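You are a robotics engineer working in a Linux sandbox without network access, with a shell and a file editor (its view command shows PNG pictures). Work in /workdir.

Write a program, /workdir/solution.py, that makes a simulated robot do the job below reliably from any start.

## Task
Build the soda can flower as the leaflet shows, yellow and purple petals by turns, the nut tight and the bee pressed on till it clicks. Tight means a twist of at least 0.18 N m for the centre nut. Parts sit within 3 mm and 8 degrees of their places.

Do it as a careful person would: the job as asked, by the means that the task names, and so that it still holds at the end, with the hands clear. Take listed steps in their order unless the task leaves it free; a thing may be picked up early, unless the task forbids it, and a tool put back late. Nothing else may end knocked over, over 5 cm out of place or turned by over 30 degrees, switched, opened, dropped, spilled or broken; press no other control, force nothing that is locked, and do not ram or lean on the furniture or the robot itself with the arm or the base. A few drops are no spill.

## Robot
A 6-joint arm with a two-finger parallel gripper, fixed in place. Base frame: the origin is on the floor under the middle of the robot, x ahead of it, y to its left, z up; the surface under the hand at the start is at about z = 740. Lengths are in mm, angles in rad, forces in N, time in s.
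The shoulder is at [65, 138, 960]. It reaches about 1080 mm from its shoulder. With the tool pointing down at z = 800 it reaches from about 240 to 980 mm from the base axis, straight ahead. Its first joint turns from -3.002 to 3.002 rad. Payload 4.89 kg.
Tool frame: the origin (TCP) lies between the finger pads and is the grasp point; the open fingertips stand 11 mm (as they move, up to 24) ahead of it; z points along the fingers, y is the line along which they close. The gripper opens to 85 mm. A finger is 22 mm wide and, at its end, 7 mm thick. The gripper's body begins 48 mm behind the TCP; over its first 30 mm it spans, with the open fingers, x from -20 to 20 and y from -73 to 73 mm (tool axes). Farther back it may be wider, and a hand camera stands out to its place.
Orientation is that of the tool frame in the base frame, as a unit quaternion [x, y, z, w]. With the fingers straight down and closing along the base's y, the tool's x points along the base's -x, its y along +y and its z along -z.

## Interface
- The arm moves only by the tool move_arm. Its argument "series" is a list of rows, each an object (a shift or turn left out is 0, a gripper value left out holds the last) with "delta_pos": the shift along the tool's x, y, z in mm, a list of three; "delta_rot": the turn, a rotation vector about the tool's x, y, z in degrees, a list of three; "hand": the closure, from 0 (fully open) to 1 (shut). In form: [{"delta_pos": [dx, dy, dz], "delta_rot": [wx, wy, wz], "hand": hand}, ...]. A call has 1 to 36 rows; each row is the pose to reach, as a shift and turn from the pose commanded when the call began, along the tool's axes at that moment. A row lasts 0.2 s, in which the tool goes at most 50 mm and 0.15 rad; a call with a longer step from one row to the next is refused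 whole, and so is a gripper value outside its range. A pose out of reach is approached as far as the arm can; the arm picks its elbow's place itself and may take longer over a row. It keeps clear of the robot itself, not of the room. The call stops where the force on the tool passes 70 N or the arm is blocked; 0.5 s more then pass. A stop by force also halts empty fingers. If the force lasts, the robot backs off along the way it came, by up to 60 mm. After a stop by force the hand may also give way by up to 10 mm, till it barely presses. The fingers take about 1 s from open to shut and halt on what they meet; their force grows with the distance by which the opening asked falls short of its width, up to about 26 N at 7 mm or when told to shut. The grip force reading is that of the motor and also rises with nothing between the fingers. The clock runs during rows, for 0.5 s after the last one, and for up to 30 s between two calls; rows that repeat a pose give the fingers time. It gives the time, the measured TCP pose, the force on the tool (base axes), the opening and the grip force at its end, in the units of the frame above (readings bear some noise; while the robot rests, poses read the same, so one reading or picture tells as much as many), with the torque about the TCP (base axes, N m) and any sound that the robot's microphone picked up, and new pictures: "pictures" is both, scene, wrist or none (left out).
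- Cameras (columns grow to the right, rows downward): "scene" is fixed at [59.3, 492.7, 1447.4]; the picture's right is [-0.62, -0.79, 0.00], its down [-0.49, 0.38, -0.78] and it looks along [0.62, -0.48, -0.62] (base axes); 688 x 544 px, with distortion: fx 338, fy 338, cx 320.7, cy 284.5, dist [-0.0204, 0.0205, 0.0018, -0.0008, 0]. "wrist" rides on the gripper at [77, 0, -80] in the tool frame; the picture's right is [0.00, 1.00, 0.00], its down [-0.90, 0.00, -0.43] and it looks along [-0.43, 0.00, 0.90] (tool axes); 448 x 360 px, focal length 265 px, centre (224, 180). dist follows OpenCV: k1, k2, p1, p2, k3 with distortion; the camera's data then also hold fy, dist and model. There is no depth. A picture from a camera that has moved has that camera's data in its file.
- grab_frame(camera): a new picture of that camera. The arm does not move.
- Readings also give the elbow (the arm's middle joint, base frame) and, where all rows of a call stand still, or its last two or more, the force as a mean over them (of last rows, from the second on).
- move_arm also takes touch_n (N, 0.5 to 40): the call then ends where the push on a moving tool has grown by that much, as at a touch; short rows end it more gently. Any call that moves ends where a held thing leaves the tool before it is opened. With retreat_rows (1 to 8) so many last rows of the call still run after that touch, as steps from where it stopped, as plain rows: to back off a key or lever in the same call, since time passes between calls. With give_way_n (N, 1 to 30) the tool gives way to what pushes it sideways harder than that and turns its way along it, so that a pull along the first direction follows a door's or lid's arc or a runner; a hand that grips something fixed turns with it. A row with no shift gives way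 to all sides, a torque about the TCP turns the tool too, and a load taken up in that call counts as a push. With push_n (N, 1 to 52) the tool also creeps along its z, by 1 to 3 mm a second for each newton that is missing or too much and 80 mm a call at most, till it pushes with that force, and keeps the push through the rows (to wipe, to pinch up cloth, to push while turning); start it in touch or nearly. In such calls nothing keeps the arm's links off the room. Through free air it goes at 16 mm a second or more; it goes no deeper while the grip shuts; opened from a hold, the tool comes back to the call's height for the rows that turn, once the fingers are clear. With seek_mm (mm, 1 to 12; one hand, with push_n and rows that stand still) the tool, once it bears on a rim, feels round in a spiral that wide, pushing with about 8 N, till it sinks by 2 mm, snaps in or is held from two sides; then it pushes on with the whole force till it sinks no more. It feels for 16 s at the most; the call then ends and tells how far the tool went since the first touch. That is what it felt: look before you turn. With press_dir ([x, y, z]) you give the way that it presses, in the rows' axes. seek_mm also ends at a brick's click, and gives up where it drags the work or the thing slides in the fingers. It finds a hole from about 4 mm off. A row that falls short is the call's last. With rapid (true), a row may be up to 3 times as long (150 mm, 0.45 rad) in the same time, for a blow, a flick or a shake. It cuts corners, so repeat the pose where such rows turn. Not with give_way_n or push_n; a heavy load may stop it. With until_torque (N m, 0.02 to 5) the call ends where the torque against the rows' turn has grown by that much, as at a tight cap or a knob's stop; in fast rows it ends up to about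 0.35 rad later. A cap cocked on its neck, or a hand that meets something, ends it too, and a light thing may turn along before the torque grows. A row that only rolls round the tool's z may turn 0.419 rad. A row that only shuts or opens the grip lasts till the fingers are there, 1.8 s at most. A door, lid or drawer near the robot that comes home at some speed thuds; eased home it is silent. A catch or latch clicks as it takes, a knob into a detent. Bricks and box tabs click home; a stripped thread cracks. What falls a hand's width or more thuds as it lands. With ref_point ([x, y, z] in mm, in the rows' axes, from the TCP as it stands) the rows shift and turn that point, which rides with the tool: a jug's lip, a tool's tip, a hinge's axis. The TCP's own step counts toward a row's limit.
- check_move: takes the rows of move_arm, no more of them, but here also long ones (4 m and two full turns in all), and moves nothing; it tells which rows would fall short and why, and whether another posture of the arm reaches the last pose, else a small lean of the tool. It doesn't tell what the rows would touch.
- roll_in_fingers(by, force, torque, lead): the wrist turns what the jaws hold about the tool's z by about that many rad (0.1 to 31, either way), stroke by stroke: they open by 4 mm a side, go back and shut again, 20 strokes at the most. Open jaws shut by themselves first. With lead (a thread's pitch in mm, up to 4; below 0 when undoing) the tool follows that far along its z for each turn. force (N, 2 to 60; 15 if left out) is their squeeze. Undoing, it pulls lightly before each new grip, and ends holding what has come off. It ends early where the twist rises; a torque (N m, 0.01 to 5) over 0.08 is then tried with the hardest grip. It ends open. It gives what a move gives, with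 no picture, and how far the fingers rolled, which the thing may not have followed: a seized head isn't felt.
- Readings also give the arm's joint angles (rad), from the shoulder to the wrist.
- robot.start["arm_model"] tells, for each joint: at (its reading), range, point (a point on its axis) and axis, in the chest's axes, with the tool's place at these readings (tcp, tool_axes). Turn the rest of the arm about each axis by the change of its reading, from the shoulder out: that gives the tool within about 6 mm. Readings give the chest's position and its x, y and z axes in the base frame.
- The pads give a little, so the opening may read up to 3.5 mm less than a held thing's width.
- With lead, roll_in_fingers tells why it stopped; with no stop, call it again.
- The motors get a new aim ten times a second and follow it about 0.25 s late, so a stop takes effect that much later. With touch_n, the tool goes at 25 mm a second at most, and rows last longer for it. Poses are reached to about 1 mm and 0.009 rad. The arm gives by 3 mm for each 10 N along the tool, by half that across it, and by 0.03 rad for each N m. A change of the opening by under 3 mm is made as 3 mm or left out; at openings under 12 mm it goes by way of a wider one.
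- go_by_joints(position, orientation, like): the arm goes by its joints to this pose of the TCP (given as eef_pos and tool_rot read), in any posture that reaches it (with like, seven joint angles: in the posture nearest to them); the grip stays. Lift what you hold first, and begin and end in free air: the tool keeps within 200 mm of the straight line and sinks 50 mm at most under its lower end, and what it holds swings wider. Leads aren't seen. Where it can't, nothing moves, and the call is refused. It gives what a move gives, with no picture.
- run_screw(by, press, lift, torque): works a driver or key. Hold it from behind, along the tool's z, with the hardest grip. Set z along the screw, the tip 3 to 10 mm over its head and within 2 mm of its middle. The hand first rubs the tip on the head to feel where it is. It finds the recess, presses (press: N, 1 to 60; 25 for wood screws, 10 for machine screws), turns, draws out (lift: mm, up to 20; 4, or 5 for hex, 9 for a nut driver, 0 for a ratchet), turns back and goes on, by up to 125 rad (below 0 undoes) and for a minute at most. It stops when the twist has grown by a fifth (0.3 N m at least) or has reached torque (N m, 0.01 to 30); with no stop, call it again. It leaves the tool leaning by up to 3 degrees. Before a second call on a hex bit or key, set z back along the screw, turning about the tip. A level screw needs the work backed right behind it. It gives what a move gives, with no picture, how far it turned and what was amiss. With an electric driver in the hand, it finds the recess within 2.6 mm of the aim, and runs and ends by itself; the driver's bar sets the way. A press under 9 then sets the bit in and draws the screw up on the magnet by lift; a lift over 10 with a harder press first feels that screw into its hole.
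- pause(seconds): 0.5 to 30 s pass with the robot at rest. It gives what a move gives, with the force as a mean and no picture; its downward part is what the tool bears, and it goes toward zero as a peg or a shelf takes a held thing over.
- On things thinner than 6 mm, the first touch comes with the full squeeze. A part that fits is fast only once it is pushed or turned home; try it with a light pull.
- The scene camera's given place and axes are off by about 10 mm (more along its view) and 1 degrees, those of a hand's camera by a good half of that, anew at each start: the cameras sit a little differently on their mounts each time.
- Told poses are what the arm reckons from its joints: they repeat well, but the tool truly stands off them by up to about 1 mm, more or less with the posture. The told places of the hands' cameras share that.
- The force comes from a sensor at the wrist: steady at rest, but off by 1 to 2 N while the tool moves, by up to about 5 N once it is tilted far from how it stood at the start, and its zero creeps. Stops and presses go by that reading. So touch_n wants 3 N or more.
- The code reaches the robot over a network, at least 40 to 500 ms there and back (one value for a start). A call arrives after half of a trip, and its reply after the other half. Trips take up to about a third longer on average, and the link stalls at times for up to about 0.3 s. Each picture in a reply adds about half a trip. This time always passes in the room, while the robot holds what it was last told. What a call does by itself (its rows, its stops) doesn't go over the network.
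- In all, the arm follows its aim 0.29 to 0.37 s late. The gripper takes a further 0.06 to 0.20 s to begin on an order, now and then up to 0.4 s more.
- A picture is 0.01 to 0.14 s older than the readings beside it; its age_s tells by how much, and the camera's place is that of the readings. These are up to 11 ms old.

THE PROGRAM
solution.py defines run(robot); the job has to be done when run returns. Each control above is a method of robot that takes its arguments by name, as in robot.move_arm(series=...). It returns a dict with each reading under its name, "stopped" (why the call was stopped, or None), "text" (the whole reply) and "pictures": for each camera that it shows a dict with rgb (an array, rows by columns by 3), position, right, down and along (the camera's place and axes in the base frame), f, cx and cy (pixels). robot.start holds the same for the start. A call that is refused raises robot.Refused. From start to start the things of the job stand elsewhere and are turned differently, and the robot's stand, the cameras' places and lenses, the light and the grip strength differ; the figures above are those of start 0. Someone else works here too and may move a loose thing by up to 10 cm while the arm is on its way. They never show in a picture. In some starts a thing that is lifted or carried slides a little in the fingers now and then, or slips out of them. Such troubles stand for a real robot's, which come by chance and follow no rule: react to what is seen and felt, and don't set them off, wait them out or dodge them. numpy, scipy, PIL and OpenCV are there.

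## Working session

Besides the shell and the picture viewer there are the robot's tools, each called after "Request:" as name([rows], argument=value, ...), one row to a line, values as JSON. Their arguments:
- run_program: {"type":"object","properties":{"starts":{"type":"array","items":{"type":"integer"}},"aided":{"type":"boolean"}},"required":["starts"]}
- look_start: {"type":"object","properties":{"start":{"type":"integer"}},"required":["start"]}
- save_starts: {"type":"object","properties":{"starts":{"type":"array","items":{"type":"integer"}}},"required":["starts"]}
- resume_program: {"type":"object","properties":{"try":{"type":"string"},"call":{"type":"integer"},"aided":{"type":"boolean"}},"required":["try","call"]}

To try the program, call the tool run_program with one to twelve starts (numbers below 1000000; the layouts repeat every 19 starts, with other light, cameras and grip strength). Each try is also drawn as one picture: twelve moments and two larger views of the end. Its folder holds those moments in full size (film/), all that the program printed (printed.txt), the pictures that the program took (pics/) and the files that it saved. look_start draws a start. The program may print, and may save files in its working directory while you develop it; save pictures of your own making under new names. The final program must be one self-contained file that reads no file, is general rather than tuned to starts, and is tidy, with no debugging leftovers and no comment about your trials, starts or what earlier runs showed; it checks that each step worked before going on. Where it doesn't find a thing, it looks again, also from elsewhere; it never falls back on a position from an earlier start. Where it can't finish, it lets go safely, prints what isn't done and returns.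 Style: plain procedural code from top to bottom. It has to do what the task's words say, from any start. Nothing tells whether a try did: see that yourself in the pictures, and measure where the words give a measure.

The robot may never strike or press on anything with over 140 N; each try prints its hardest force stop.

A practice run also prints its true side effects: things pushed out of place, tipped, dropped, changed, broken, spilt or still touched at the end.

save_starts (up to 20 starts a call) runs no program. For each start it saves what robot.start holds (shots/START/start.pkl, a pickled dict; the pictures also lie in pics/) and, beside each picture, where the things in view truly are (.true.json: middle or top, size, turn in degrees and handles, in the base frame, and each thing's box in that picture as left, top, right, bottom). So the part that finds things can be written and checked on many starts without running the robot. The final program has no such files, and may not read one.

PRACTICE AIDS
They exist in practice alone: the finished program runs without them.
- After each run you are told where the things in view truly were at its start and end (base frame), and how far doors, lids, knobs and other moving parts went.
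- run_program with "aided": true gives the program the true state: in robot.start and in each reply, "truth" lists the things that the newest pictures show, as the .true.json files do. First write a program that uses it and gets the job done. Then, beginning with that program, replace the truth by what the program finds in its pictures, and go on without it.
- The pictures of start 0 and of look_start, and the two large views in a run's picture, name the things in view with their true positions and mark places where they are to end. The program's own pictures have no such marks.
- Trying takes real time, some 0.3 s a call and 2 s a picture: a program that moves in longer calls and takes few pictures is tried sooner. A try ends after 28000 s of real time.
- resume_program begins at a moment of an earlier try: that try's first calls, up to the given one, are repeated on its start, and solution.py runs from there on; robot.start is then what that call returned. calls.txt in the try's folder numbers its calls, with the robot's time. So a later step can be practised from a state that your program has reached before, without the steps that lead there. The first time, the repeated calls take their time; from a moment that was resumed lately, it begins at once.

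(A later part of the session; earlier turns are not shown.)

```bash
cd /workdir && cat src/70_actions.py
```

```text
# ---------------------------------------------------------------- looking

SURVEY = ([(410, y, -12) for y in (280, 80, -120, -320, -520)] + [(570, y, -12) for y in (-520, -320, -120, 80, 280)]
          + [(690, 280, 3), (700, 80, 3), (700, -120, 3), (690, -320, 3), (660, -520, 8)])
EDGES = ([(270, y, 0.3) for y in (320, 110, -100, -310, -520)] + [(480, -700, -0.3), (760, -680, -0.7)]
         + [(1000, y, -0.7) for y in (-420, -120, 180)] + [(760, 420, -0.4), (480, 420, -0.2)])


def go(pose, gap=None, look=False):
    """Travels to the pose; gives the view from there if asked for."""
    if not travel(pose, gap, look):
        raise Setback("the arm found no way through")
    return take_view(state.reply) if look else None


def look_from(target, towards_eye, distance, gap=85):
    pose = viewpoint(target, towards_eye, distance, gap)
    return [take_view(state.reply)] if pose and travel(pose, gap, look=True) else []


def rise():
    """Draws the hand back and up, clear of all that is on the table."""
    move(backed(state.aim, 30), step=15)
    if not travel(within_reach((state.aim[0], downward(lean_and_yaw(*state.aim)[1])), 1060)):
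        move(within_reach(state.aim, 1060), step=20)


def look_round():
    """Takes pictures of the whole table from above."""
    rise()
    replies = []
    for x, y, pitch in SURVEY:
        R = downward(0, pitch)
        if move((np.array([x, y, 1130.0]) - R @ CAMERA_AT, R), gap=85, look=True):
            replies.append(state.reply)
    if state.tint is None:
        state.tint = table_tint([reply["pictures"]["wrist"]["rgb"] for reply in replies[:10]])
    return [take_view(reply) for reply in replies]


def flower_spheres():
    return np.vstack([np.zeros((0, 4))] + [spheres_of(kind, shifted(pose, state.stand)) for kind, pose in state.built.values()])


def blank_out(view):
    """Marks as hidden what the flower covers in the view."""
    for sphere in flower_spheres():
        depth = (sphere[:3] - view.eye) @ view.axes[:, 2]
        if depth > 40:
            middle = [int(v) for v in project(view, sphere[:3])]
            cv2.circle(view.labels, middle, int(view.f * (sphere[3] + 5) / depth), HIDDEN, -1)
    return view


def still_needed(kind):
    return NEEDED[kind] - sum(built == kind for built, _ in state.built.values())


def is_missing(kind):
    """Whether a part that could be of this kind is neither built in nor known to lie on the table."""
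    def short_of(kinds):
        return sum(map(still_needed, kinds)) > sum(part.kind in kinds or TUMBLED.get(part.kind) == kinds for part in state.loose)

    return kind != "stand" and short_of(TUMBLED.get(kind, (kind,))) and (kind not in PETALS or short_of(PETALS))


def take_stock(views):
    """Finds the loose parts in the views."""
    for view in views:
        blank_out(view)
    state.loose = [part for kind in NEEDED if kind != "stand" and still_needed(kind) > 0
                   for part in find_parts(kind, views, SHAPES[kind].sure)[:still_needed(kind)]]


def is_new(part):
    return all(apart(a, b) > 16 for other in state.loose
               for a, b in [(part.pose[0], other.pose[0]), (middle_of(part.kind, part.pose), middle_of(other.kind, other.pose))])


def look_closer(views):
    """Looks closely at whatever may be a missing part, upright or fallen over."""
    def candidates(views, least):
        parts = [part for kind in filter(is_missing, SHAPES) for part in find_parts(kind, views, least * SHAPES[kind].sure)]
        return sorted(filter(is_new, parts), key=lambda part: -part.score / SHAPES[part.kind].sure)

    for likely in candidates(views, 0.6)[:8]:
        if is_missing(likely.kind) and is_new(likely):
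            middle, away = middle_of(likely.kind, likely.pose), heading(likely.pose[1][:, 2])
            close = [blank_out(view) for side in (-35, 35) for view in look_from(middle, UP + 0.7 * spoke(away + side), 180)]
            state.loose += [part for part in candidates(close, 1) if apart(middle_of(part.kind, part.pose), middle) < 50][:1]


def complete_stock(views):
    """Searches for the parts that the views did not show: fallen over, at the table's edges or under the flower."""
    look_closer(views)
    if any(map(is_missing, SHAPES)):
        sights = [(np.array([x, y, TABLE_Z]), UP + lean * spoke(heading((x, y))), 370) for x, y, lean in EDGES]
        sights += [(state.stand + 90 * spoke(side), UP + 0.9 * spoke(side), 290) for side in range(30, 360, 60)]
        views = views + [view for sight in sights for view in look_from(*sight)]
        take_stock(views)
        look_closer(views)


def get_bearings():
    """Maps the table, calibrates the camera and finds the stand and the parts."""
    views = look_round()
    for calibrated in (False, True):
        map_table(views)
        stands, hubs = (find_parts(kind, views, 0.3, 4 if calibrated else 1) for kind in ("stand", "hub"))
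        if not stands or not hubs:
            raise Setback("the stand or the hub is not in sight")
        state.stand = level(stands[0].pose[0], TABLE_Z)
        take_stock(views)
        map_obstacles()
        if not calibrated:
            middle = hubs[0].pose[0] + HUB_THICK * UP
            close = [view for side in (-90, 0, 90)
                     for view in look_from(middle, UP - 0.45 * spoke(heading(middle) + side), 190)]
            for _ in range(3):
                used, error = calibrate(close + views_of(middle, views, 5), hubs[0])
            yaws = [heading(view.R[:, 0]) for view in used]
            if len(used) < 4 or error > 0.6 or np.linalg.norm(spoke(np.array(yaws)).mean(0)) > 0.92:
                raise Setback("the camera is not calibrated")
            for view in views:
                place_camera(view, state.mount)
    complete_stock(views)
    map_obstacles()
    state.axis = arm_posture(state.stand + 200 * UP, downward())[0] + 18


def unblocked(outline, pose, spheres):
    """The outline without the points that the spheres hide from the eye."""
    centres = (spheres[:, :3] - pose[0]) @ pose[1]

    def seen(eye):
        points, tangents = outline(eye)
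        offsets = centres - points[:, None]
        along = (offsets * unit(eye - points)[:, None]).sum(2)
        free = ~((along > spheres[:, 3]) & ((offsets ** 2).sum(2) - along ** 2 < spheres[:, 3] ** 2)).any(1)
        return points[free], tangents[free]

    return seen


def in_the_way(view):
    """Spheres round all that may hide a part of the flower in this view."""
    held = [spheres_of(state.load.kind, compose((view.p, view.R), state.load.held))] if state.load else []
    return np.vstack([flower_spheres(), *held])


def track_stand(views):
    """Follows the pot and its stem; tells whether the views show them."""
    guess = state.stand, np.eye(3)
    outline = unblocked(lambda eye: joined(stand_outline(eye), stem_outline(eye)), guess, in_the_way(views[0]))
    share, pose = fit_pose(outline, guess, views, [3, 3, 0.3, 0.01, 0.01, 0.01])
    if share > 0.3:
        state.stand = level(pose[0], TABLE_Z)
    return share > 0.3


def set_hub(pose, colours):
    """Notes where the hub is, and the petals in its slots."""
    state.stand = level(pose[0], TABLE_Z)
    hub = (pose[0][2] - TABLE_Z) * UP, attitude(heading(pose[1][:, 0]))
    state.built = {name: entry for name, entry in state.built.items() if name not in range(10)}
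    state.built["hub"] = "hub", hub
    state.built.update({index: (colour, slot_pose(index, hub)) for index, colour in colours.items()})


def track_hub(views):
    """Follows the hub on the stem, and the petals with it; tells whether the views show it."""
    colours = {index: state.built[index][0] for index in range(10) if index in state.built}
    free = [index for index in range(10) if index not in colours]
    p, R = hub_pose()
    spheres = in_the_way(views[-1])
    spheres = spheres[spheres[:, 2] > p[2] + 9]
    fits = []
    for yaw in (0, -4, 4, -8, 8, -12, 12, -16, 16):
        guess = p, turn([0, 0, yaw]) @ R
        outline = unblocked(lambda eye: hub_outline(eye, free), guess, spheres)
        share, pose = fit_pose(outline, guess, views, [3, 3, 0.8, 0.3, 0.3, 3], reaches=(5, 3, 2, 1.5))
        fits.append((share * slot_match(pose, views), pose))
    score, pose = max(fits, key=lambda fit: fit[0])
    if score > 0.33:
        outline = unblocked(lambda eye: raised_hub_outline(eye, free), pose, spheres)
        _, pose = fit_pose(outline, pose, list(map(without_wood, views)), [1, 1, 0.8, 0.3, 0.3, 1.5], reaches=(2, 1.5, 1.5))
        set_hub(pose, colours)
    return score > 0.33


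def count_petals(views):
    """Reads from the views which slots hold which petals; yellow ones count as the even slots."""
    hub, colours = hub_pose(), {}
    for index in range(10):
        seat = compose(slot_pose(index, hub), (0 * UP, attitude(0, 4)))
        score, colour = max((pose_match(SHAPES[colour].marks[:2], seat, views), colour) for colour in PETALS)
        if score > 0.55:
            colours[index] = colour
    if sum(colour != PETALS[index % 2] for index, colour in colours.items()) > len(colours) / 2:
        hub, colours = (hub[0], hub[1] @ attitude(36)), {(index - 1) % 10: colour for index, colour in colours.items()}
    set_hub(hub, colours)


def track_flower(views):
    return track_hub(views) if "hub" in state.built else track_stand(views)


def stem_top(view):
    """Where the stem's end is, by a view from above and by what stands round it."""
    share, pose = fit_pose(stem_outline, (state.stand, np.eye(3)), [view], [1, 1, 0.01, 0.01, 0.01, 0.01], reaches=(3, 2, 1.5))
    seen = share > 0.55 and apart(pose[0], state.stand) < 2
    return level((pose[0] + state.stand) / 2 if seen else state.stand, STEM_TOP)


def find_flower():
    """Looks for the stand, or the hub once it is on, from two sides."""
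    kind = "hub" if "hub" in state.built else "stand"
    target = level(state.stand, 894 if kind == "hub" else 850)
    towards = heading(state.stand)
    views = [view for side in (-50, 50)
             for view in look_from(target, UP - 0.5 * spoke(towards + side), 190 if kind == "hub" else 250)]
    if not views:
        raise Stuck("the stand cannot be looked at")
    if not track_flower(views):
        guesses = [(state.stand + [x, y, 0], np.eye(3)) for x in range(-120, 121, 6) for y in range(-120, 121, 6)]
        state.stand = search_pose(SHAPES["stand"].marks, guesses, views, [3, 3, 0, 0, 0, 0])[1][0]
        if not track_flower(views):
            raise Setback("the " + kind + " is not where it was")
    if kind == "hub":
        count_petals(views)
    return views


def recheck(part, views):
    """Measures a loose part anew in close views."""
    marks = SHAPES[part.kind].marks
    guesses = part.pose, search_pose(marks, [part.pose], views, spread_of(part.kind, 2.3, 3))[1]
    part.score, part.pose = max((measure_part(part.kind, guess, views) for guess in guesses), key=lambda fit: fit[0])
    if part.score < SHAPES[part.kind].sure * 0.72 or pose_match(marks, part.pose, views[-1:]) < 0.5:
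        raise Setback("the " + part.kind + " is not where it was")


def check_hold(part, view):
    """Measures how the part sits in the fingers, unless an earlier view showed that better and it has not slid since."""
    shape, view = SHAPES[part.kind], in_hand(view)
    if part.kind in PETALS:
        outline, spread, view = held_petal_outline, [0.5, 0.3, 0.4, 0.7, 1.5, 3], without_wood(view)
    else:
        outline, spread = shape.outline, [1.5, 0.3, 0.7, 0.3, 1.5, 3 if shape.period else 0.01]
    (p, R), fits = part.gripped, []
    for slide in (0, 2.5, 4.5, 6.5):
        for yaw in (0, -5, 5, -10, 10) if shape.period and part.kind != "bee" else (0,):
            share, pose = fit_pose(outline, (p + slide * UP, R @ attitude(yaw)), [view], spread)
            fits.append((share - 0.005 * abs(yaw) - 0.08 * (slide > 0) - 0.06 * (pose[0][0] - p[0]) ** 2, share, pose))
    _, share, pose = max(fits, key=lambda fit: fit[0])
    if share > part.clearness or share > 0.6 and np.linalg.norm(pose[0] - part.held[0]) > 1.2:
        part.held, part.clearness = pose, share


# ---------------------------------------------------------------- handling

def grip_pose(part, places):
    grip, _ = choose_grip(part, places)
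    if grip is None:
        raise Setback("the " + part.kind + " cannot be gripped where it lies")
    return grip


def pick_up(part, places=None):
    """Looks closely at the part, grips it and lifts it."""
    shape, views = SHAPES[part.kind], []
    grip = grip_pose(part, places)
    if shape.play or part.kind in TUMBLED:
        side = part.pose[1][:, 1] * np.sign((state.aim[0] - part.pose[0]) @ part.pose[1][:, 1])
        side = spoke(heading(part.pose[1][:, 2]) + 35) if part.kind in TUMBLED else side
        views += look_from(middle_of(part.kind, part.pose), UP + 0.8 * side, 170)
    tool = compose(part.pose, grip)
    wide = 60 if shape.play and clearance(backed(tool, 60), 60, scenery(part)) > 0 else shape.opening
    views.append(go(backed(tool, 60), wide, look=True))
    recheck(part, views)
    grip = grip_pose(part, places)
    go(backed(compose(part.pose, grip), 60), shape.opening)
    state.failed.append(compose(part.pose, grip))
    if not move(backed(compose(part.pose, grip), 22), step=20, look=True):
        raise Setback("the hand met something over the " + part.kind)
    recheck(part, views + [take_view(state.reply)])
    tool = compose(part.pose, grip)
    if not feel(tool) and np.linalg.norm(tool_pose()[0] - tool[0]) > 2:
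        raise Setback("the fingers met something at the " + part.kind)
    gap = set_gap(48 if part.kind == "dome" else 0)
    if abs(gap - shape.width) > 2.5:
        set_gap(shape.opening)
        raise Setback("the fingers missed the " + part.kind)
    state.failed.pop()
    p, R = compose(inverse(tool_pose()), part.pose)
    part.held = part.gripped = p - [0, p[1] - inverse(grip)[0][1], 0], R
    part.clearness = 0.3
    state.loose.remove(part)
    state.load = part
    out = part.pose[1][:, 2] if part.kind in PETALS else UP
    if not (move(shifted(state.aim, 16 * out), step=5) and move(within_reach(state.aim, state.aim[0][2] + 30), step=15)):
        raise Setback("the " + part.kind + " did not come along")


def holding_at(pose):
    """The tool pose that holds the load at this pose."""
    return compose(pose, inverse(state.load.held))


def imbalance(index):
    """How lopsided the hub is loaded with one more petal in this slot."""
    return np.linalg.norm(sum(spoke(36 * slot) for slot in range(10) if slot == index or slot in state.built))


def best_place(places, height, drawback=lambda name: 0.0):
    """Of the named poses the one that the hand reaches with most ease."""
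    spheres = scenery()
    options = []
    for name, pose in places:
        last = arm_posture(*holding_at(shifted(pose, height * UP)))[1]
        options.append((abs(last - arm_posture(*state.aim)[1]) / 30 + abs(last) / 60 + 30 * drawback(name), (name, pose)))
    place, _ = roomiest(options, lambda place: place_room(state.load.kind, holding_at(shifted(place[1], height * UP)), spheres))
    if place is None:
        raise Setback("there is no room to place the " + state.load.kind)
    return place


def let_go(gap, clear):
    """Opens the fingers and draws them straight back."""
    set_gap(gap)
    state.load = None
    return move(backed(state.aim, clear), step=8, look=True)


def put_down():
    """Sets the load on the table, the right way up if the hand can hold it so."""
    part = state.load
    pose = resting_place(part)
    if pose is None:
        raise Stuck("there is no room to set the " + part.kind + " down")
    state.failed.append(pose)
    go(holding_at(shifted(pose, 40 * UP)))
    go(holding_at(shifted(pose, 14 * UP)))
    state.failed.pop()
    feel(holding_at(pose), step=3)
    let_go(SHAPES[part.kind].opening, 40)
    part.pose = shifted(pose, -UP)
    state.loose.append(part)


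def show_load(pose):
    """Holds the load at this pose and measures how it sits in the fingers; gives the view."""
    part = state.load
    go(holding_at(pose))
    run_poses([state.aim], look=True)
    if abs(finger_gap() - SHAPES[part.kind].width) > 2.5:
        raise Setback("the " + part.kind + " has slipped in the fingers")
    view = take_view(state.reply)
    check_hold(part, view)
    return view


def line_up(pose, earlier=()):
    """Holds the load at this pose and measures it and the flower, in this view and the earlier ones."""
    views = [*earlier, show_load(pose)]
    if not track_flower(views):
        raise Setback("the flower is not where it was")
    return views


def thread(part, seat, lowest=892.0):
    """Leads the held part down the stem until it is at its seat, the TCP is at its lowest or it meets something."""
    _, (_, R) = best_place(places_for(part.kind), 0)
    ahead, aside = (unit(level(holding_at((UP, R))[1][:, axis], 0)) for axis in (0, 1))
    hole = DOME_HOLE if part.kind == "dome" else 0.0
    back = 62 if part.kind in ("leaves", "calyx", "hub") else 40
    for offset in (0 * ahead, 1.2 * ahead, -1.2 * ahead, aside, -aside, 2.4 * ahead, -2.4 * ahead):
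        top = stem_top(line_up((level(state.stand, STEM_TOP + 22) - back * ahead, R))[0]) + offset
        move(holding_at((top + 14 * UP, R)))
        height = 2.5 + hover(holding_at((top + (2.5 - hole) * UP, R)), part.held[0] + hole * part.held[1][:, 2], 0.25)
        feel(shifted(state.aim, -(height + 6) * UP), step=3, force=7)
        if compose(tool_pose(), part.held)[0][2] + hole < STEM_TOP - 4:
            feel(holding_at((level(top, max(TABLE_Z + seat, lowest - part.held[0][2])), R)), force=6)
            return R
        move(holding_at((top + 14 * UP, R)), step=5)
    raise Setback("the " + part.kind + " did not go onto the stem")


def stack_ring(part, name, seat):
    """Slides a spacer, a collar, the hub or the dome down the stem; the fingers stay above the petals' knobs."""
    R = thread(part, seat + 1.5, 933.5 if name == "dome" else 892)
    state.built[name] = part.kind, (seat * UP, R)
    let_go(SHAPES[part.kind].width + (6 if name == "dome" else 12), STEM_TOP + 35 - state.aim[0][2])


def set_petal(part):
    """Lowers the held petal's tab into a free slot of its colour, without pressing on the hub."""
    index, seat = best_place(places_for(part.kind), 0, imbalance)
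    for angle in (0, -50, 50, 180):
        pose = shifted(seat, 55 * spoke(36 * index + angle + heading(hub_pose()[1][:, 0])) + 62 * UP)
        if part.clearness < 0.75 and place_room(part.kind, holding_at(pose), scenery()) > 5:
            show_load(pose)
    views, across = [], seat[1][:, 1]
    for shift in (45 * UP + 22 * across, 45 * UP - 22 * across, 32 * UP):
        views = line_up(shifted(slot_pose(index, hub_pose()), shift), views)
    if part.clearness < 0.4 or np.linalg.norm(part.held[0] - part.gripped[0]) > 1.3:
        raise Setback("the " + part.kind + " petal has slid in the fingers")
    seat = slot_pose(index, hub_pose())
    height = 13.5 + hover(holding_at(shifted(seat, 13.5 * UP)), part.held[0] + part.held[1] @ TAB_END)
    if not sink(height - 0.9, 2.0):
        move(shifted(state.aim, 20 * UP), step=3)
        raise Setback("the " + part.kind + " petal did not go into its slot")
    state.built[index] = part.kind, shifted(seat, -state.stand)
    let_go(18.5, 30)


def screw_nut(part):
    """Runs the nut down the thread until it is tight."""
    thread(part, SEATS["nut"])
    state.built["nut"] = "nut", (SEATS["nut"] * UP, np.eye(3))
    state.load = None
    slide = part.held[0][2] - part.gripped[0][2]
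    if slide > 1.5:
        set_gap(36)
        feel(backed(state.aim, -slide), step=2)
    for _ in range(6):
        reply = take_reply(state.robot.roll_in_fingers(by=20, force=20, torque=0.22, lead=1.25))
        if "rose to the torque" in (reply["stopped"] or ""):
            break
    else:
        raise Stuck("the nut does not get tight")
    move(backed(state.aim, 45), step=10, look=True)


def press_bee(part):
    """Presses the bee's cap onto the stem's end until it clicks."""
    R = thread(part, SEATS["bee"])
    for _ in range(10):
        move(shifted(state.aim, -2 * UP), step=2)
        if "snap" in state.reply["text"] or "click" in state.reply["text"] or abs(state.reply["wrist_force"][2]) > 45:
            break
    state.built["bee"] = "bee", (SEATS["bee"] * UP, R)
    let_go(SHAPES["bee"].opening, 45)
```

```bash
cd /workdir && cat src/30_vision.py src/40_parts.py
```

```text
# ---------------------------------------------------------------- pictures

# Colours as (log red/green, log blue/green, log green), each relative to the table top.
PALETTE = {
    "table": [(0.0, 0.0, 0.1), (0.0, -0.01, -0.35), (0.01, -0.01, -0.8)],
    "white": [(0.11, 0.11, 0.3)],
    "grey": [(0.125, 0.08, -0.15), (0.12, 0.08, -0.5)],
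    "wood": [(0.25, -0.17, 0.15), (0.17, -0.06, 0.25), (0.31, -0.33, -0.3), (0.2, -0.42, -0.45)],
    "yellow": [(0.2, -1.2, -0.1), (0.13, -0.62, 0.25)],
    "green": [(-0.62, -0.46, -0.2), (-0.4, -0.25, -0.9), (-0.3, -0.27, 0.0)],
    "purple": [(0.45, 0.65, -0.85), (0.3, 0.42, 0.0)],
    "brown": [(0.35, 0.0, -0.85), (0.25, 0.05, -0.7), (0.26, -0.05, -1.2)],
    "clay": [(0.62, -0.3, -0.2)],
    "black": [(0.12, 0.08, -1.55)],
}
FLAGS = {name: 1 << index for index, name in enumerate([*PALETTE, "dark", "hidden"])}
HIDDEN = FLAGS["hidden"]


def log_colours(rgb):
    red, green, blue = cv2.split(np.log(rgb.astype(np.float32) + 12))
    return cv2.merge([red - green, blue - green, green])


def table_tint(pictures):
    """The commonest greenish tint in the pictures."""
    tints = np.concatenate([log_colours(rgb[:220:4, ::4]).reshape(-1, 3)[:, :2] for rgb in pictures])
    tint = np.median(tints[(tints[:, 0] < 0) & (tints[:, 1] < 0.05)], 0)
    return np.median(tints[np.linalg.norm(tints - tint, axis=1) < 0.06], 0)


def colour_labels(rgb):
    """Flags each pixel with its nearest colour, and as dark where it is darker than all round it."""
    colours = log_colours(cv2.GaussianBlur(rgb, (0, 0), 0.6))
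    colours[..., :2] -= state.tint
    table = np.hypot(colours[..., 0], colours[..., 1]) < 0.06
    colours[..., 2] -= np.percentile(colours[table, 2], 60) if table.sum() > 500 else np.log(170)
    scale = np.float32([1.0, 0.6, 0.25])
    samples = np.float32([sample for name in PALETTE for sample in PALETTE[name]]) * scale
    owner = np.uint16([FLAGS[name] for name in PALETTE for _ in PALETTE[name]])
    nearness = (colours * scale).reshape(-1, 3) @ samples.T - (samples ** 2).sum(1) / 2
    light = cv2.GaussianBlur(rgb.max(2), (0, 0), 0.6)
    dark = light < 0.68 * cv2.morphologyEx(light, cv2.MORPH_CLOSE, disc(13))
    return owner[nearness.argmax(1)].reshape(rgb.shape[:2]) | np.uint16(FLAGS["dark"]) * dark


def take_view(reply):
    """The wrist picture of a reply, with its colour labels and the pose of tool and camera."""
    picture = reply["pictures"]["wrist"]
    told = np.column_stack([picture["right"], picture["down"], picture["along"]])
    view = SimpleNamespace(p=np.array(reply["eef_pos"], float), R=Rotation.from_matrix(told @ CAMERA_AXES.T).as_matrix(),
                           gap=reply["finger_gap"], f=picture["f"], middle=np.array([picture["cx"], picture["cy"]]),
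                           smooth=cv2.GaussianBlur(picture["rgb"].astype(np.float32), (0, 0), 0.7),
                           labels=colour_labels(picture["rgb"]))
    place_camera(view, state.mount)
    half, tip = view.gap / 2, fingertip(view.gap)
    for side in (-1, 1):
        corners = [(x, side * y, z) for x in (-12, 12) for y, z in
                   [(half - 0.7, tip + 1), (half + 8.5, tip + 1), (half + 20, tip - 50), (half - 0.7, tip - 50)]]
        pixels = np.round(project(view, view.p + np.array(corners) @ view.R.T)).astype(np.int32)
        cv2.fillConvexPoly(view.labels, cv2.convexHull(pixels), HIDDEN)
    view.labels[[0, -1]] = view.labels[:, [0, -1]] = HIDDEN
    return view


def place_camera(view, mount):
    """Sets the view's camera by the mount's error: a shift and a turn in the camera's own axes."""
    axes = view.R @ CAMERA_AXES
    view.eye = view.p + view.R @ CAMERA_AT + axes @ mount[:3]
    view.axes = axes @ turn(mount[3:])


def in_hand(view):
    """The view in the tool's frame, for measuring what the fingers hold."""
    return SimpleNamespace(**{**vars(view), "eye": (view.eye - view.p) @ view.R, "axes": view.R.T @ view.axes})


def without_wood(view):
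    """The view with the colour of wood taken out, so that light and shade on wood make no edges."""
    wooden = among(view.labels, "wood")
    wood = unit(np.median(view.smooth[wooden], 0)) if wooden.any() else np.zeros(3)
    return SimpleNamespace(**{**vars(view), "smooth": np.float32(view.smooth - (view.smooth @ wood)[..., None] * wood)})


def project(view, points):
    local = (points - view.eye) @ view.axes
    return view.middle + view.f * local[..., :2] / np.maximum(local[..., 2:], 1.0)


def on_level(view, pixels, z):
    """Where the lines of sight through these pixels meet the height z."""
    rays = np.insert((pixels - view.middle) / view.f, 2, 1.0, axis=-1) @ view.axes.T
    return view.eye + rays * (z - view.eye[2]) / np.minimum(rays[..., 2:], -0.05)


def labels_at(view, points):
    pixels = (project(view, points) + 0.5).astype(np.int32)
    rows, columns = view.labels.shape
    return view.labels[pixels[..., 1].clip(0, rows - 1), pixels[..., 0].clip(0, columns - 1)]


def among(labels, names):
    return labels & sum(FLAGS[name] for name in names.split()) > 0


def disc(radius):
    return cv2.getStructuringElement(cv2.MORPH_ELLIPSE, (2 * radius + 1, 2 * radius + 1))


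def blobs(view, names, z, least, most):
    """Middles of the patches of these colours that cover so many square mm at the height z."""
    mask = cv2.morphologyEx(among(view.labels, names).astype(np.uint8), cv2.MORPH_OPEN, np.ones((2, 2), np.uint8))
    found = []
    for contour in cv2.findContours(mask, cv2.RETR_LIST, cv2.CHAIN_APPROX_SIMPLE)[0]:
        if len(contour) > 2 and cv2.contourArea(contour, oriented=True) < 0:
            rim = on_level(view, cv2.convexHull(contour)[:, 0].astype(float), z)
            moments = cv2.moments(rim[:, :2].astype(np.float32))
            if least < moments["m00"] < most:
                found.append([moments["m10"] / moments["m00"], moments["m01"] / moments["m00"], z])
    return found


# ---------------------------------------------------------------- fitting shapes to pictures

def colour_match(marks, positions, rotations, views):
    """For each pose, how well every group of marked points shows its colours: 0 to 1."""
    score = np.ones(len(positions))
    for points, names in marks:
        world = points @ rotations.transpose(0, 2, 1) + positions[:, None]
        labels = np.concatenate([labels_at(view, world) for view in views], 1)
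        seen = np.maximum((labels != HIDDEN).sum(1), 0.5 * len(points))
        score *= 0.03 + 0.97 * among(labels, names).sum(1) / seen
    return score ** (1 / len(marks))


def pose_match(marks, pose, views):
    return colour_match(marks, pose[0][None], pose[1][None], views)[0]


def search_pose(marks, guesses, views, spread, frame=np.eye(3), tries=160):
    """Random search round the best guess; spread holds three shifts and three turns in the frame's axes."""
    positions, rotations = np.array([g[0] for g in guesses]), np.array([g[1] for g in guesses])
    best = colour_match(marks, positions, rotations, views).argmax()
    p, R = positions[best], rotations[best]
    random = np.random.default_rng(0)
    for share in (1.0, 0.7, 0.45, 0.3, 0.18):
        steps = random.normal(size=(tries, 6)) * spread * share
        steps[0] = 0
        steps = (steps.reshape(-1, 3) @ frame.T).reshape(-1, 6)
        scores = colour_match(marks, p + steps[:, :3], turn(steps[:, 3:]) @ R, views)
        step = steps[scores >= max(np.sort(scores)[-8], scores.max() - 0.04)].mean(0)
        p, R = p + step[:3], turn(step[3:]) @ R
    return pose_match(marks, (p, R), views), (p, R)


def edges_near(view, points, tangents, reach):
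    """The strongest edge within reach pixels across each point: its pixel, normal and weight."""
    pixels = project(view, points)
    normals = unit(project(view, points + 0.1 * tangents) - pixels)[:, ::-1] * [-1, 1]
    steps = np.arange(-reach - 1, reach + 1.01, 0.25)
    grid = (pixels[:, None] + normals[:, None] * steps[:, None]).astype(np.float32)
    profile = cv2.remap(view.smooth, grid[..., 0], grid[..., 1], cv2.INTER_CUBIC)
    slope, steps = np.linalg.norm(profile[:, 8:] - profile[:, :-8], axis=2), steps[4:-4]
    peak = (slope * np.exp(-(steps / reach) ** 2 / 2)).argmax(1)
    strength = slope[np.arange(len(peak)), peak]
    crest = (abs(steps - steps[peak][:, None]) <= 1) * np.maximum(slope - 0.6 * strength[:, None], 0) + 1e-9
    offset = (crest * steps).sum(1) / crest.sum(1)
    weight = np.clip((strength - 8) / 35, 0, 1) * (abs(steps[peak]) < reach)
    return pixels + normals * offset[:, None], normals, weight


def visible_outline(outline, pose, view):
    """Points and tangents of the outline, in the base frame, that the fingers leave in view."""
    p, R = pose
    points, tangents = outline(R.T @ (view.eye - p))
    points, tangents = points @ R.T + p, tangents @ R.T
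    seen = labels_at(view, points) != HIDDEN
    return points[seen], tangents[seen]


def fit_pose(outline, guess, views, spread, frame=np.eye(3), reaches=(4, 3, 2, 1.5)):
    """Fits the outline to the edges in the views; gives the share of it that lies on an edge, and the pose."""
    prior = np.kron(np.eye(2), frame) * spread
    x, pose, share = np.zeros(6), guess, 0.0
    for reach in reaches:
        rows, errors, weights = [], [], []
        for view in views:
            points, tangents = visible_outline(outline, pose, view)
            if len(points):
                pixels, normals, weight = edges_near(view, points, tangents, reach)
                here = project(view, points)
                pull = np.stack([((project(view, points + 0.01 * e) - here) * normals).sum(1) * 100 for e in np.eye(3)], 1)
                rows.append(np.hstack([pull, np.radians(np.cross(points - pose[0], pull))]) @ prior)
                errors.append(((pixels - here) * normals).sum(1))
                weights.append(weight)
        if sum(map(len, rows)) < 12:
            return 0.0, guess
        rows, weights = np.vstack(rows), np.concatenate(weights)
        targets = np.concatenate(errors) + rows @ x
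        for scale in (reach / 2, reach / 3, reach / 4, reach / 4):
            trust = weights / (1 + ((targets - rows @ x) / scale) ** 2)
            x = np.linalg.solve(rows.T * trust @ rows + np.eye(6), rows.T @ (trust * targets))
        step = prior @ x
        pose = guess[0] + step[:3], turn(step[3:]) @ guess[1]
        share = np.mean((abs(targets - rows @ x) < 0.9) & (weights > 0.15))
    return share, pose


# ---------------------------------------------------------------- shapes of the parts
# A ring part's origin is the middle of its underside. A petal's origin is the foot of its
# knob, with z up the knob and x towards the blade.

TABLE_Z, STEM_TOP, HUB_THICK, SLOT_RADIUS, DOME_HOLE = 740.0, 934.0, 14.0, 44.0, 13.0
KNOB_RADIUS, KNOB_HEIGHT = 6.27, 16.45
TAB = np.array([4.77, 2.4, -11.7])
TAB_END = TAB * UP
SLOT = np.array([5.3, 2.75])

# Blades as stations along x, with the half width and the height of the edge there.
PETAL_BLADE = ([7, 14, 22, 30, 38, 46, 54, 60, 65, 68], [5.1, 7.7, 11.6, 14.5, 16.05, 15.7, 13.2, 9.5, 5.3, 2.2],
               [3.1, 5.85, 8.45, 11.05, 13.2, 14.9, 15.85, 16.3, 16.5, 16.5])
LEAF_BLADE = ([14, 22, 30, 38, 46, 54, 60, 65], [6.5, 9.9, 12.6, 14.0, 13.6, 10.7, 7.4, 3.3],
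              [4.4, 6.7, 8.8, 10.8, 12.8, 13.3, 13.6, 13.4])
SEPAL_BLADE = [13, 18, 23, 28, 33], [5.3, 6.6, 7.2, 6.9, 5.1], [3.8, 4.7, 5.7, 6.5, 6.8]


def ring(radius, z, count=12, first=0.0):
    return radius * spoke(first + np.arange(count) * 360 / count) + z * UP


def arms(radii, z, count):
    return np.vstack([ring(radius, z, count) for radius in radii])


def arc(radius, z, angles):
    return radius * spoke(angles) + z * UP, spoke(angles + 90)


def circle(radius, z, count=28):
    return arc(radius, z, np.arange(count) * 360 / count)


def flanks(radius, heights, eye):
    """The two sides of an upright cylinder as the eye sees them."""
    aside = np.degrees(np.arccos(min(1.0, radius / np.hypot(eye[0], eye[1]))))
    points = np.array([radius * spoke(heading(eye) + s * aside) + z * UP for s in (-1, 1) for z in heights])
    return points, np.tile(UP, (len(points), 1))


def joined(*curves):
    return np.vstack([c[0] for c in curves]), np.vstack([c[1] for c in curves])


def blade(xs, across, margin=0.0, form=PETAL_BLADE):
    """Points on a blade; across runs from -1 to 1."""
    stations, halves, heights = form
    return np.array([[x, a * (np.interp(x, stations, halves) + margin), np.interp(x, stations, heights)]
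                     for x in xs for a in across])


def knob_outline(eye):
    far_top = arc(KNOB_RADIUS, KNOB_HEIGHT, heading(-eye) + np.linspace(-70, 70, 11))
    near_foot = arc(KNOB_RADIUS, 0.0, heading(eye) + np.linspace(-60, 60, 7))
    return joined(far_top, near_foot, flanks(KNOB_RADIUS, np.linspace(3, 15, 7), eye))


def tab_outline(eye):
    """The edges that bound the tab as the eye sees it, as far as the knob leaves them in sight."""
    points, tangents = [], []
    for axis, along in enumerate(np.eye(3)[[1, 0]]):
        for side in (-1, 1):
            face, facing = side * TAB * np.eye(3)[axis], side * eye[axis] > TAB[axis]
            if facing != (eye[2] < TAB[2]):
                points += [face + TAB_END + s * along * TAB for s in np.linspace(-0.55, 0.55, 7)]
                tangents += [along] * 7
            for end in (-1, 1):
                if facing and end * eye @ along < TAB @ along:
                    points += [face + end * along * TAB + z * UP for z in np.linspace(-10.5, -5, 6)]
                    tangents += [UP] * 6
    points, tangents = np.reshape(points, (-1, 3)), np.reshape(tangents, (-1, 3))
    passing = points - (eye - points) * points[:, 2:] / np.maximum(eye[2] - points[:, 2:], 1e-6)
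    seen = np.hypot(passing[:, 0], passing[:, 1]) > KNOB_RADIUS + 0.8
    return points[seen], tangents[seen]


def blade_edges(xs, form=PETAL_BLADE):
    behind, points, ahead = (blade(xs + step, (-1, 1), 0.0, form) for step in (-2, 0, 2))
    return points, unit(ahead - behind)


def collar_outline(form, count, height):
    """The top of a collar and the edges of the blades round it."""
    points, tangents = blade_edges(np.arange(form[0][0], form[0][-1], 4.0), form)
    blades = [(points @ attitude(yaw).T, tangents @ attitude(yaw).T) for yaw in np.arange(count) * 360 / count]
    return joined(*blades, circle(9, height), circle(4.4, height - 1, 16))


def petal_outline(eye):
    return joined(blade_edges(np.linspace(10, 64, 19)), knob_outline(eye))


def held_petal_outline(eye):
    """What shows of a petal between the fingers: the tab, the knob's rims and the blade."""
    far_top = arc(KNOB_RADIUS, KNOB_HEIGHT, heading(-eye) + np.linspace(-60, 60, 9))
    near_foot = arc(KNOB_RADIUS, 0.0, heading(eye) + np.linspace(-50, 50, 7))
    return joined(tab_outline(eye), far_top, near_foot, blade_edges(np.linspace(28, 66, 11)))


def slot_outline(index):
    out, along = spoke(36 * index), spoke(36 * index + 90)
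    points = [(SLOT_RADIUS + r) * out + s * SLOT[1] * along for r in (-3, -1, 1, 3) for s in (-1, 1)]
    points += [(SLOT_RADIUS + r * SLOT[0]) * out + s * along for r in (-1, 1) for s in (-0.8, 0.8)]
    return np.array(points) + (HUB_THICK - 0.9) * UP, np.array([out] * 8 + [along] * 4)


def hub_outline(eye, free=range(10)):
    points, tangents = circle(54.65, HUB_THICK, 20)
    return joined((points - 4 * tangents, tangents), (points + 4 * tangents, tangents), *map(slot_outline, free))


def slot_window(index, eye):
    """The edges of the patch in which the eye sees through a slot."""
    middle, axes = SLOT_RADIUS * spoke(36 * index), attitude(36 * index)
    eye = (eye - middle) @ axes
    sides = [(x, s * SLOT[1], 0) for x in np.arange(-4.5, 4.6, 0.5) for s in (-1, 1)]
    ends = [(s * SLOT[0], y, 0) for y in (-1.5, -0.5, 0.5, 1.5) for s in (-1, 1)]
    along = np.array([(1.0, 0, 0)] * len(sides) + [(0, 1.0, 0)] * len(ends))
    edges = []
    for z, other in ((HUB_THICK - 1, 0), (0, HUB_THICK - 1)):
        rim = np.array(sides + ends) + z * UP
        passing = rim + (eye - rim) * (other - z) / (eye[2] - z)
        seen = (abs(passing[:, :2]) < SLOT - 0.8 * along[:, :2]).all(1)
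        edges.append((rim[seen] @ axes.T + middle, along[seen] @ axes.T))
    return joined(*edges)


def raised_hub_outline(eye, free):
    """The hub against what lies below it: its rim and the windows of its free slots."""
    points, tangents = circle(54.65, HUB_THICK, 20)
    return joined(*[(points + s * tangents, tangents) for s in (-6.5, -4, 4, 6.5)], *[slot_window(index, eye) for index in free])


def wing_points(grow, count):
    a = np.radians(np.arange(count) * 360 / count)
    return np.vstack([np.column_stack([-1.0 + grow * 7.0 * np.cos(a), side * (12.2 + grow * 10.8 * np.sin(a)),
                                       27.4 + 0 * a]) for side in (-1, 1)])


def bee_outline(eye):
    points = wing_points(1.0, 20)
    tangents = np.vstack([np.roll(wing, 1, 0) - np.roll(wing, -1, 0) for wing in np.split(points, 2)])
    return points, unit(tangents)


def tube_outline(eye):
    """A spacer seen from any side: its flanks, the end that faces the eye and the rim of the other end."""
    near, far = (16.0, 0.0) if eye[2] > 8 else (0.0, 16.0)
    return joined(flanks(8.5, np.linspace(2, 14, 6), eye), circle(4.4, near, 12), arc(8.5, near, heading(-eye) + np.linspace(-70, 70, 9)),
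                  arc(8.5, far, heading(eye) + np.linspace(-70, 70, 9)))


def stand_outline(eye):
    return joined(circle(66.0, 54.0, 48), circle(57.0, 53.0, 32))


def stem_outline(eye):
    top = STEM_TOP - TABLE_Z
    return joined(flanks(4.0, top - np.arange(2, 11, 2), eye), arc(4.0, top - 0.8, heading(-eye) + np.linspace(-80, 80, 13)))


KNOB_MARKS = np.vstack([ring(3.5, z, 4) for z in (4, 9, 14)])
ANY_BUT = {name: " ".join(other for other in PALETTE if other != name) for name in PALETTE}


def slot_match(hub, views):
    """How well the views show a slot's mouth or a knob at each of the hub's ten places."""
    mouth = np.array([(x, y, -0.5) for x in (-3, 0, 3) for y in (-1.5, 1.5)])
    seats = SLOT_RADIUS * spoke(36 * np.arange(10)) + HUB_THICK * UP
    poses = hub[0] + seats @ hub[1].T, np.array([hub[1] @ attitude(36 * index) for index in range(10)])
    return np.maximum(colour_match([(mouth, ANY_BUT["wood"] + " dark")], *poses, views),
                      colour_match([(KNOB_MARKS, "brown black")], *poses, views)).mean()


def petal_marks(colour):
    return [(KNOB_MARKS, "brown black"),
            (blade((14, 20, 27, 34, 41, 48, 54), (-0.7, -0.25, 0.25, 0.7)), colour + " white"),
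            (blade((16, 24, 32, 40, 48, 56, 63), (-1, 1), 3.5), ANY_BUT[colour].replace("white", ""))]


def shape(**facts):
    """What is known of a kind of part.

    marks: groups of points with the colours that they show. outline: its edges, for an eye.
    sure: the least score that counts as a match.
    seeds: colours, height and area of the patch that gives it away; middle: that patch's middle.
    rests: pitch, roll and height of the middle as it may lie; play: how far it may be off that.
    period: the turn after which it looks the same. bulk: spheres (x, y, z, radius) that cover it.
    width, opening, tips: how it is gripped. downs: penalty, pitch and roll for setting it down.
    """
    usual = dict(sure=0.55, middle=0 * UP, rests=[(0, 0, 0)], play=0.0, downs=[(0, 0, 0)], hull=np.zeros((1, 3)))
    return SimpleNamespace(**{**usual, **facts})


SHAPES = {
    "spacer": shape(
        marks=[(ring(7, 16), "wood yellow"), (ring(1.2, 15, 4), "dark"), (ring(19, 8), "table")],
        outline=lambda eye: joined(circle(8.5, 16), circle(4.4, 15, 16)), seeds=[("wood yellow", 9, 120, 700)],
        period=0, width=16.5, opening=34, tips=5, bulk=[(0, 0, 8, 11)]),
    "leaves": shape(
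        marks=[(np.array([(s * x, y, 7) for s in (-1, 1) for x in (30, 40, 50) for y in (-6, 0, 6)]), "green white"),
               (ring(1.2, 11, 4), "dark"),
               (np.array([(x, s * y, 7) for s in (-1, 1) for x, y in ((-45, 21), (-18, 16), (0, 19), (18, 16), (45, 21))]), "table")],
        outline=lambda eye: collar_outline(LEAF_BLADE, 2, 12), seeds=[("green white", 8, 1500, 4200)],
        period=180, width=17.9, opening=34, tips=4, bulk=[(x, 0, 6, 14) for x in range(-56, 57, 16)]),
    "calyx": shape(
        marks=[(arms((17, 23, 29), 9, 5), "green white"), (ring(1.2, 15, 4), "dark"),
               (np.vstack([ring(30, 9, 5, 36), ring(48, 9, 10)]), "table")],
        outline=lambda eye: collar_outline(SEPAL_BLADE, 5, 16), seeds=[("green white", 9, 1500, 4800)],
        period=72, width=17.7, opening=30, tips=9, bulk=[(*point, 13) for point in arms((10, 28), 6, 5)]),
    "hub": shape(
        marks=[(np.vstack([ring(28, 14), ring(46, 14, 10, 18)]), "wood yellow white"),
               (arms((42, 44, 46), 13.5, 10), "dark"), (ring(66, 7, 16), ANY_BUT["wood"])],
        outline=hub_outline, seeds=[("wood white", 12, 7500, 13000)],
        period=36, width=26, opening=42, tips=16, bulk=[(*point, 7) for point in arms((24, 37, 48), 7, 20)] + [(0, 0, 13, 14)]),
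    "dome": shape(
        marks=[(arms((9, 17), 14, 8), "white grey"), (ring(1.2, 13.6, 4), "dark"), (ring(35, 8, 16), "table")],
        outline=lambda eye: joined(circle(4.4, 13.6), circle(21.5, 16)), seeds=[("white grey", 12, 1100, 3200)],
        period=0, width=52, opening=68, tips=3, bulk=[(*point, 13) for point in ring(15, 8, 6)]),
    "nut": shape(
        marks=[(ring(10, 14), "brown"), (ring(1.2, 13.5, 4), "dark"), (ring(23, 8, 16), "table")],
        outline=lambda eye: joined(circle(13.7, 14, 36), circle(4.2, 14, 16)), seeds=[("brown black", 9, 450, 1300)],
        period=0, width=27.5, opening=44, tips=3.5, bulk=[(0, 0, 7, 15)]),
    "bee": shape(
        marks=[(wing_points(0.55, 8), "white grey"), (ring(1.8, 21, 5) + [11.6, 0, 0], "dark"),
               (ring(1.8, 21, 5) + [-9.5, 0, 0], "yellow wood"), (ring(34, 20, 16), "table")],
        outline=bee_outline, seeds=[("white yellow", 26, 120, 1300)],
        period=360, width=47.6, opening=66, tips=12, bulk=[(0, y, 22, 12) for y in (-13, 0, 13)] + [(0, 0, 8, 10)]),
    "stand": shape(
        marks=[(ring(62, 54, 24), "clay brown"), (arms((25, 45), 52, 8), "grey")],
        outline=stand_outline, seeds=[("clay", 50, 11000, 20000)], period=0,
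        bulk=[(*point, 14) for z in (14, 40) for point in arms((25, 52), z, 20)] + [(0, 0, z, 5) for z in range(60, 191, 10)]),
}
PETAL = dict(period=360, width=12.7, bulk=[(0, 0, 9, 8), (0, 0, -6, 6)] + [(*point, 6) for point in blade(range(16, 68, 10), (-0.6, 0.6))],
             hull=np.vstack([blade(PETAL_BLADE[0], (-1, 1)), ring(KNOB_RADIUS, 0), ring(KNOB_RADIUS, KNOB_HEIGHT),
                             [TAB * (x, y, 1) for x in (-1, 1) for y in (-1, 1)]]))
for colour in ("yellow", "purple"):
    SHAPES[colour] = shape(
        **PETAL, marks=petal_marks(colour), outline=petal_outline, seeds=[(colour, 22, 250, 2200)], middle=np.array([38, 0, 12]),
        rests=[(3, 0, 31), (4, 0, 22), (22, 0, 10), (42, 0, -2)], play=1.0, opening=18.5, tips=8.5, downs=[(0, 22, 0)])

# Tumbled parts are gripped from a side that is to come up. turns: that side, and how far along it
# the fingers begin. leans: how the tool may lean to it. tips: height of the fingers' lowest corner.
SHAPES["petal on its side"] = shape(
    **PETAL, outline=lambda eye: joined(petal_outline(eye), tab_outline(eye)),
    marks=[(KNOB_MARKS, "brown black"), (np.array([(x, 0, z) for x in (-2.5, 2.5) for z in (-9, -6, -3)]), "wood"),
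           (np.array([(-13, 0, -10), (-13, 0, -4), (-13, 0, 13), (-13, 0, 19), (13, 0, 19), (0, 0, 26)]), "table"),
           (np.array([(x, 0, z) for x in (-9, 9) for z in (-10, -6)] + [(0, 0, -17)]), ANY_BUT["wood"]),
           (blade((22, 32, 42, 52), (-0.6, 0, 0.6)), "yellow purple white dark")],
    seeds=[("wood", 8, 40, 330), ("brown", 8, 80, 400)], middle=2 * UP, rests=[(-13.6, roll, 6.3) for roll in (-90, 90)], play=0.3,
    sure=0.35, opening=19, turns=[(UP, 9.5)], leans=(5, 2, 8), tips=-5.2,
    downs=[(3 * abs(roll), 20 - abs(roll) / 2, roll) for roll in (-13, -9, -5, 5, 9, 13)] + [(200, -13.6, roll) for roll in (-90, 90)])
SHAPES["overturned petal"] = shape(
    **{**PETAL, "width": 9.6}, outline=lambda eye: joined(blade_edges(np.linspace(14, 64, 18)), tab_outline(eye)),
    marks=[(blade((16, 24, 32, 40, 48, 56), (-0.6, 0, 0.6)), "white grey wood"), (ring(1.5, -9, 4), "wood white"),
           (ring(5.5, 9, 8), "brown black wood"), (blade((20, 30, 40, 50, 60, 72), (-1, 1), 4.5), "table")],
    seeds=[("white grey", 5, 700, 2200)], middle=np.array([38, 0, 12]), rests=[(0, 180, 4.5)], play=0.3,
    opening=17, turns=[(spoke(90), -5), (spoke(-90), -5)], leans=(20, 12, 28), tips=-2,
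    downs=[(abs(roll) - 90, -13.6, roll) for roll in (-115, -105, -95, 95, 105, 115)])
SHAPES["spacer on its side"] = shape(
    marks=[(np.vstack([ring(5, z, 4, 45) for z in (2.5, 13.5)]), "wood yellow"), (ring(0.8, 0, 3), "dark wood"),
           (np.array([(x, 0, z) for x in (-15, 15) for z in (-5, 8, 21)] + [(0, 0, -9), (0, 0, 25)]), "table")],
    outline=tube_outline, seeds=[("wood yellow", 9, 120, 700)], middle=8 * UP, rests=[(0, 90, 8.5)], period=180,
    sure=0.62, width=16.5, opening=30, turns=[(UP, 0.5), (-UP, -15.5)], leans=(30, 22, 38), tips=-6.7, bulk=[(0, 0, 8, 11)],
    downs=[(0, 0, 0), (0, 0, 180), (200, 0, 90)], hull=np.vstack([ring(8.5, 0), ring(8.5, 16)]))
```

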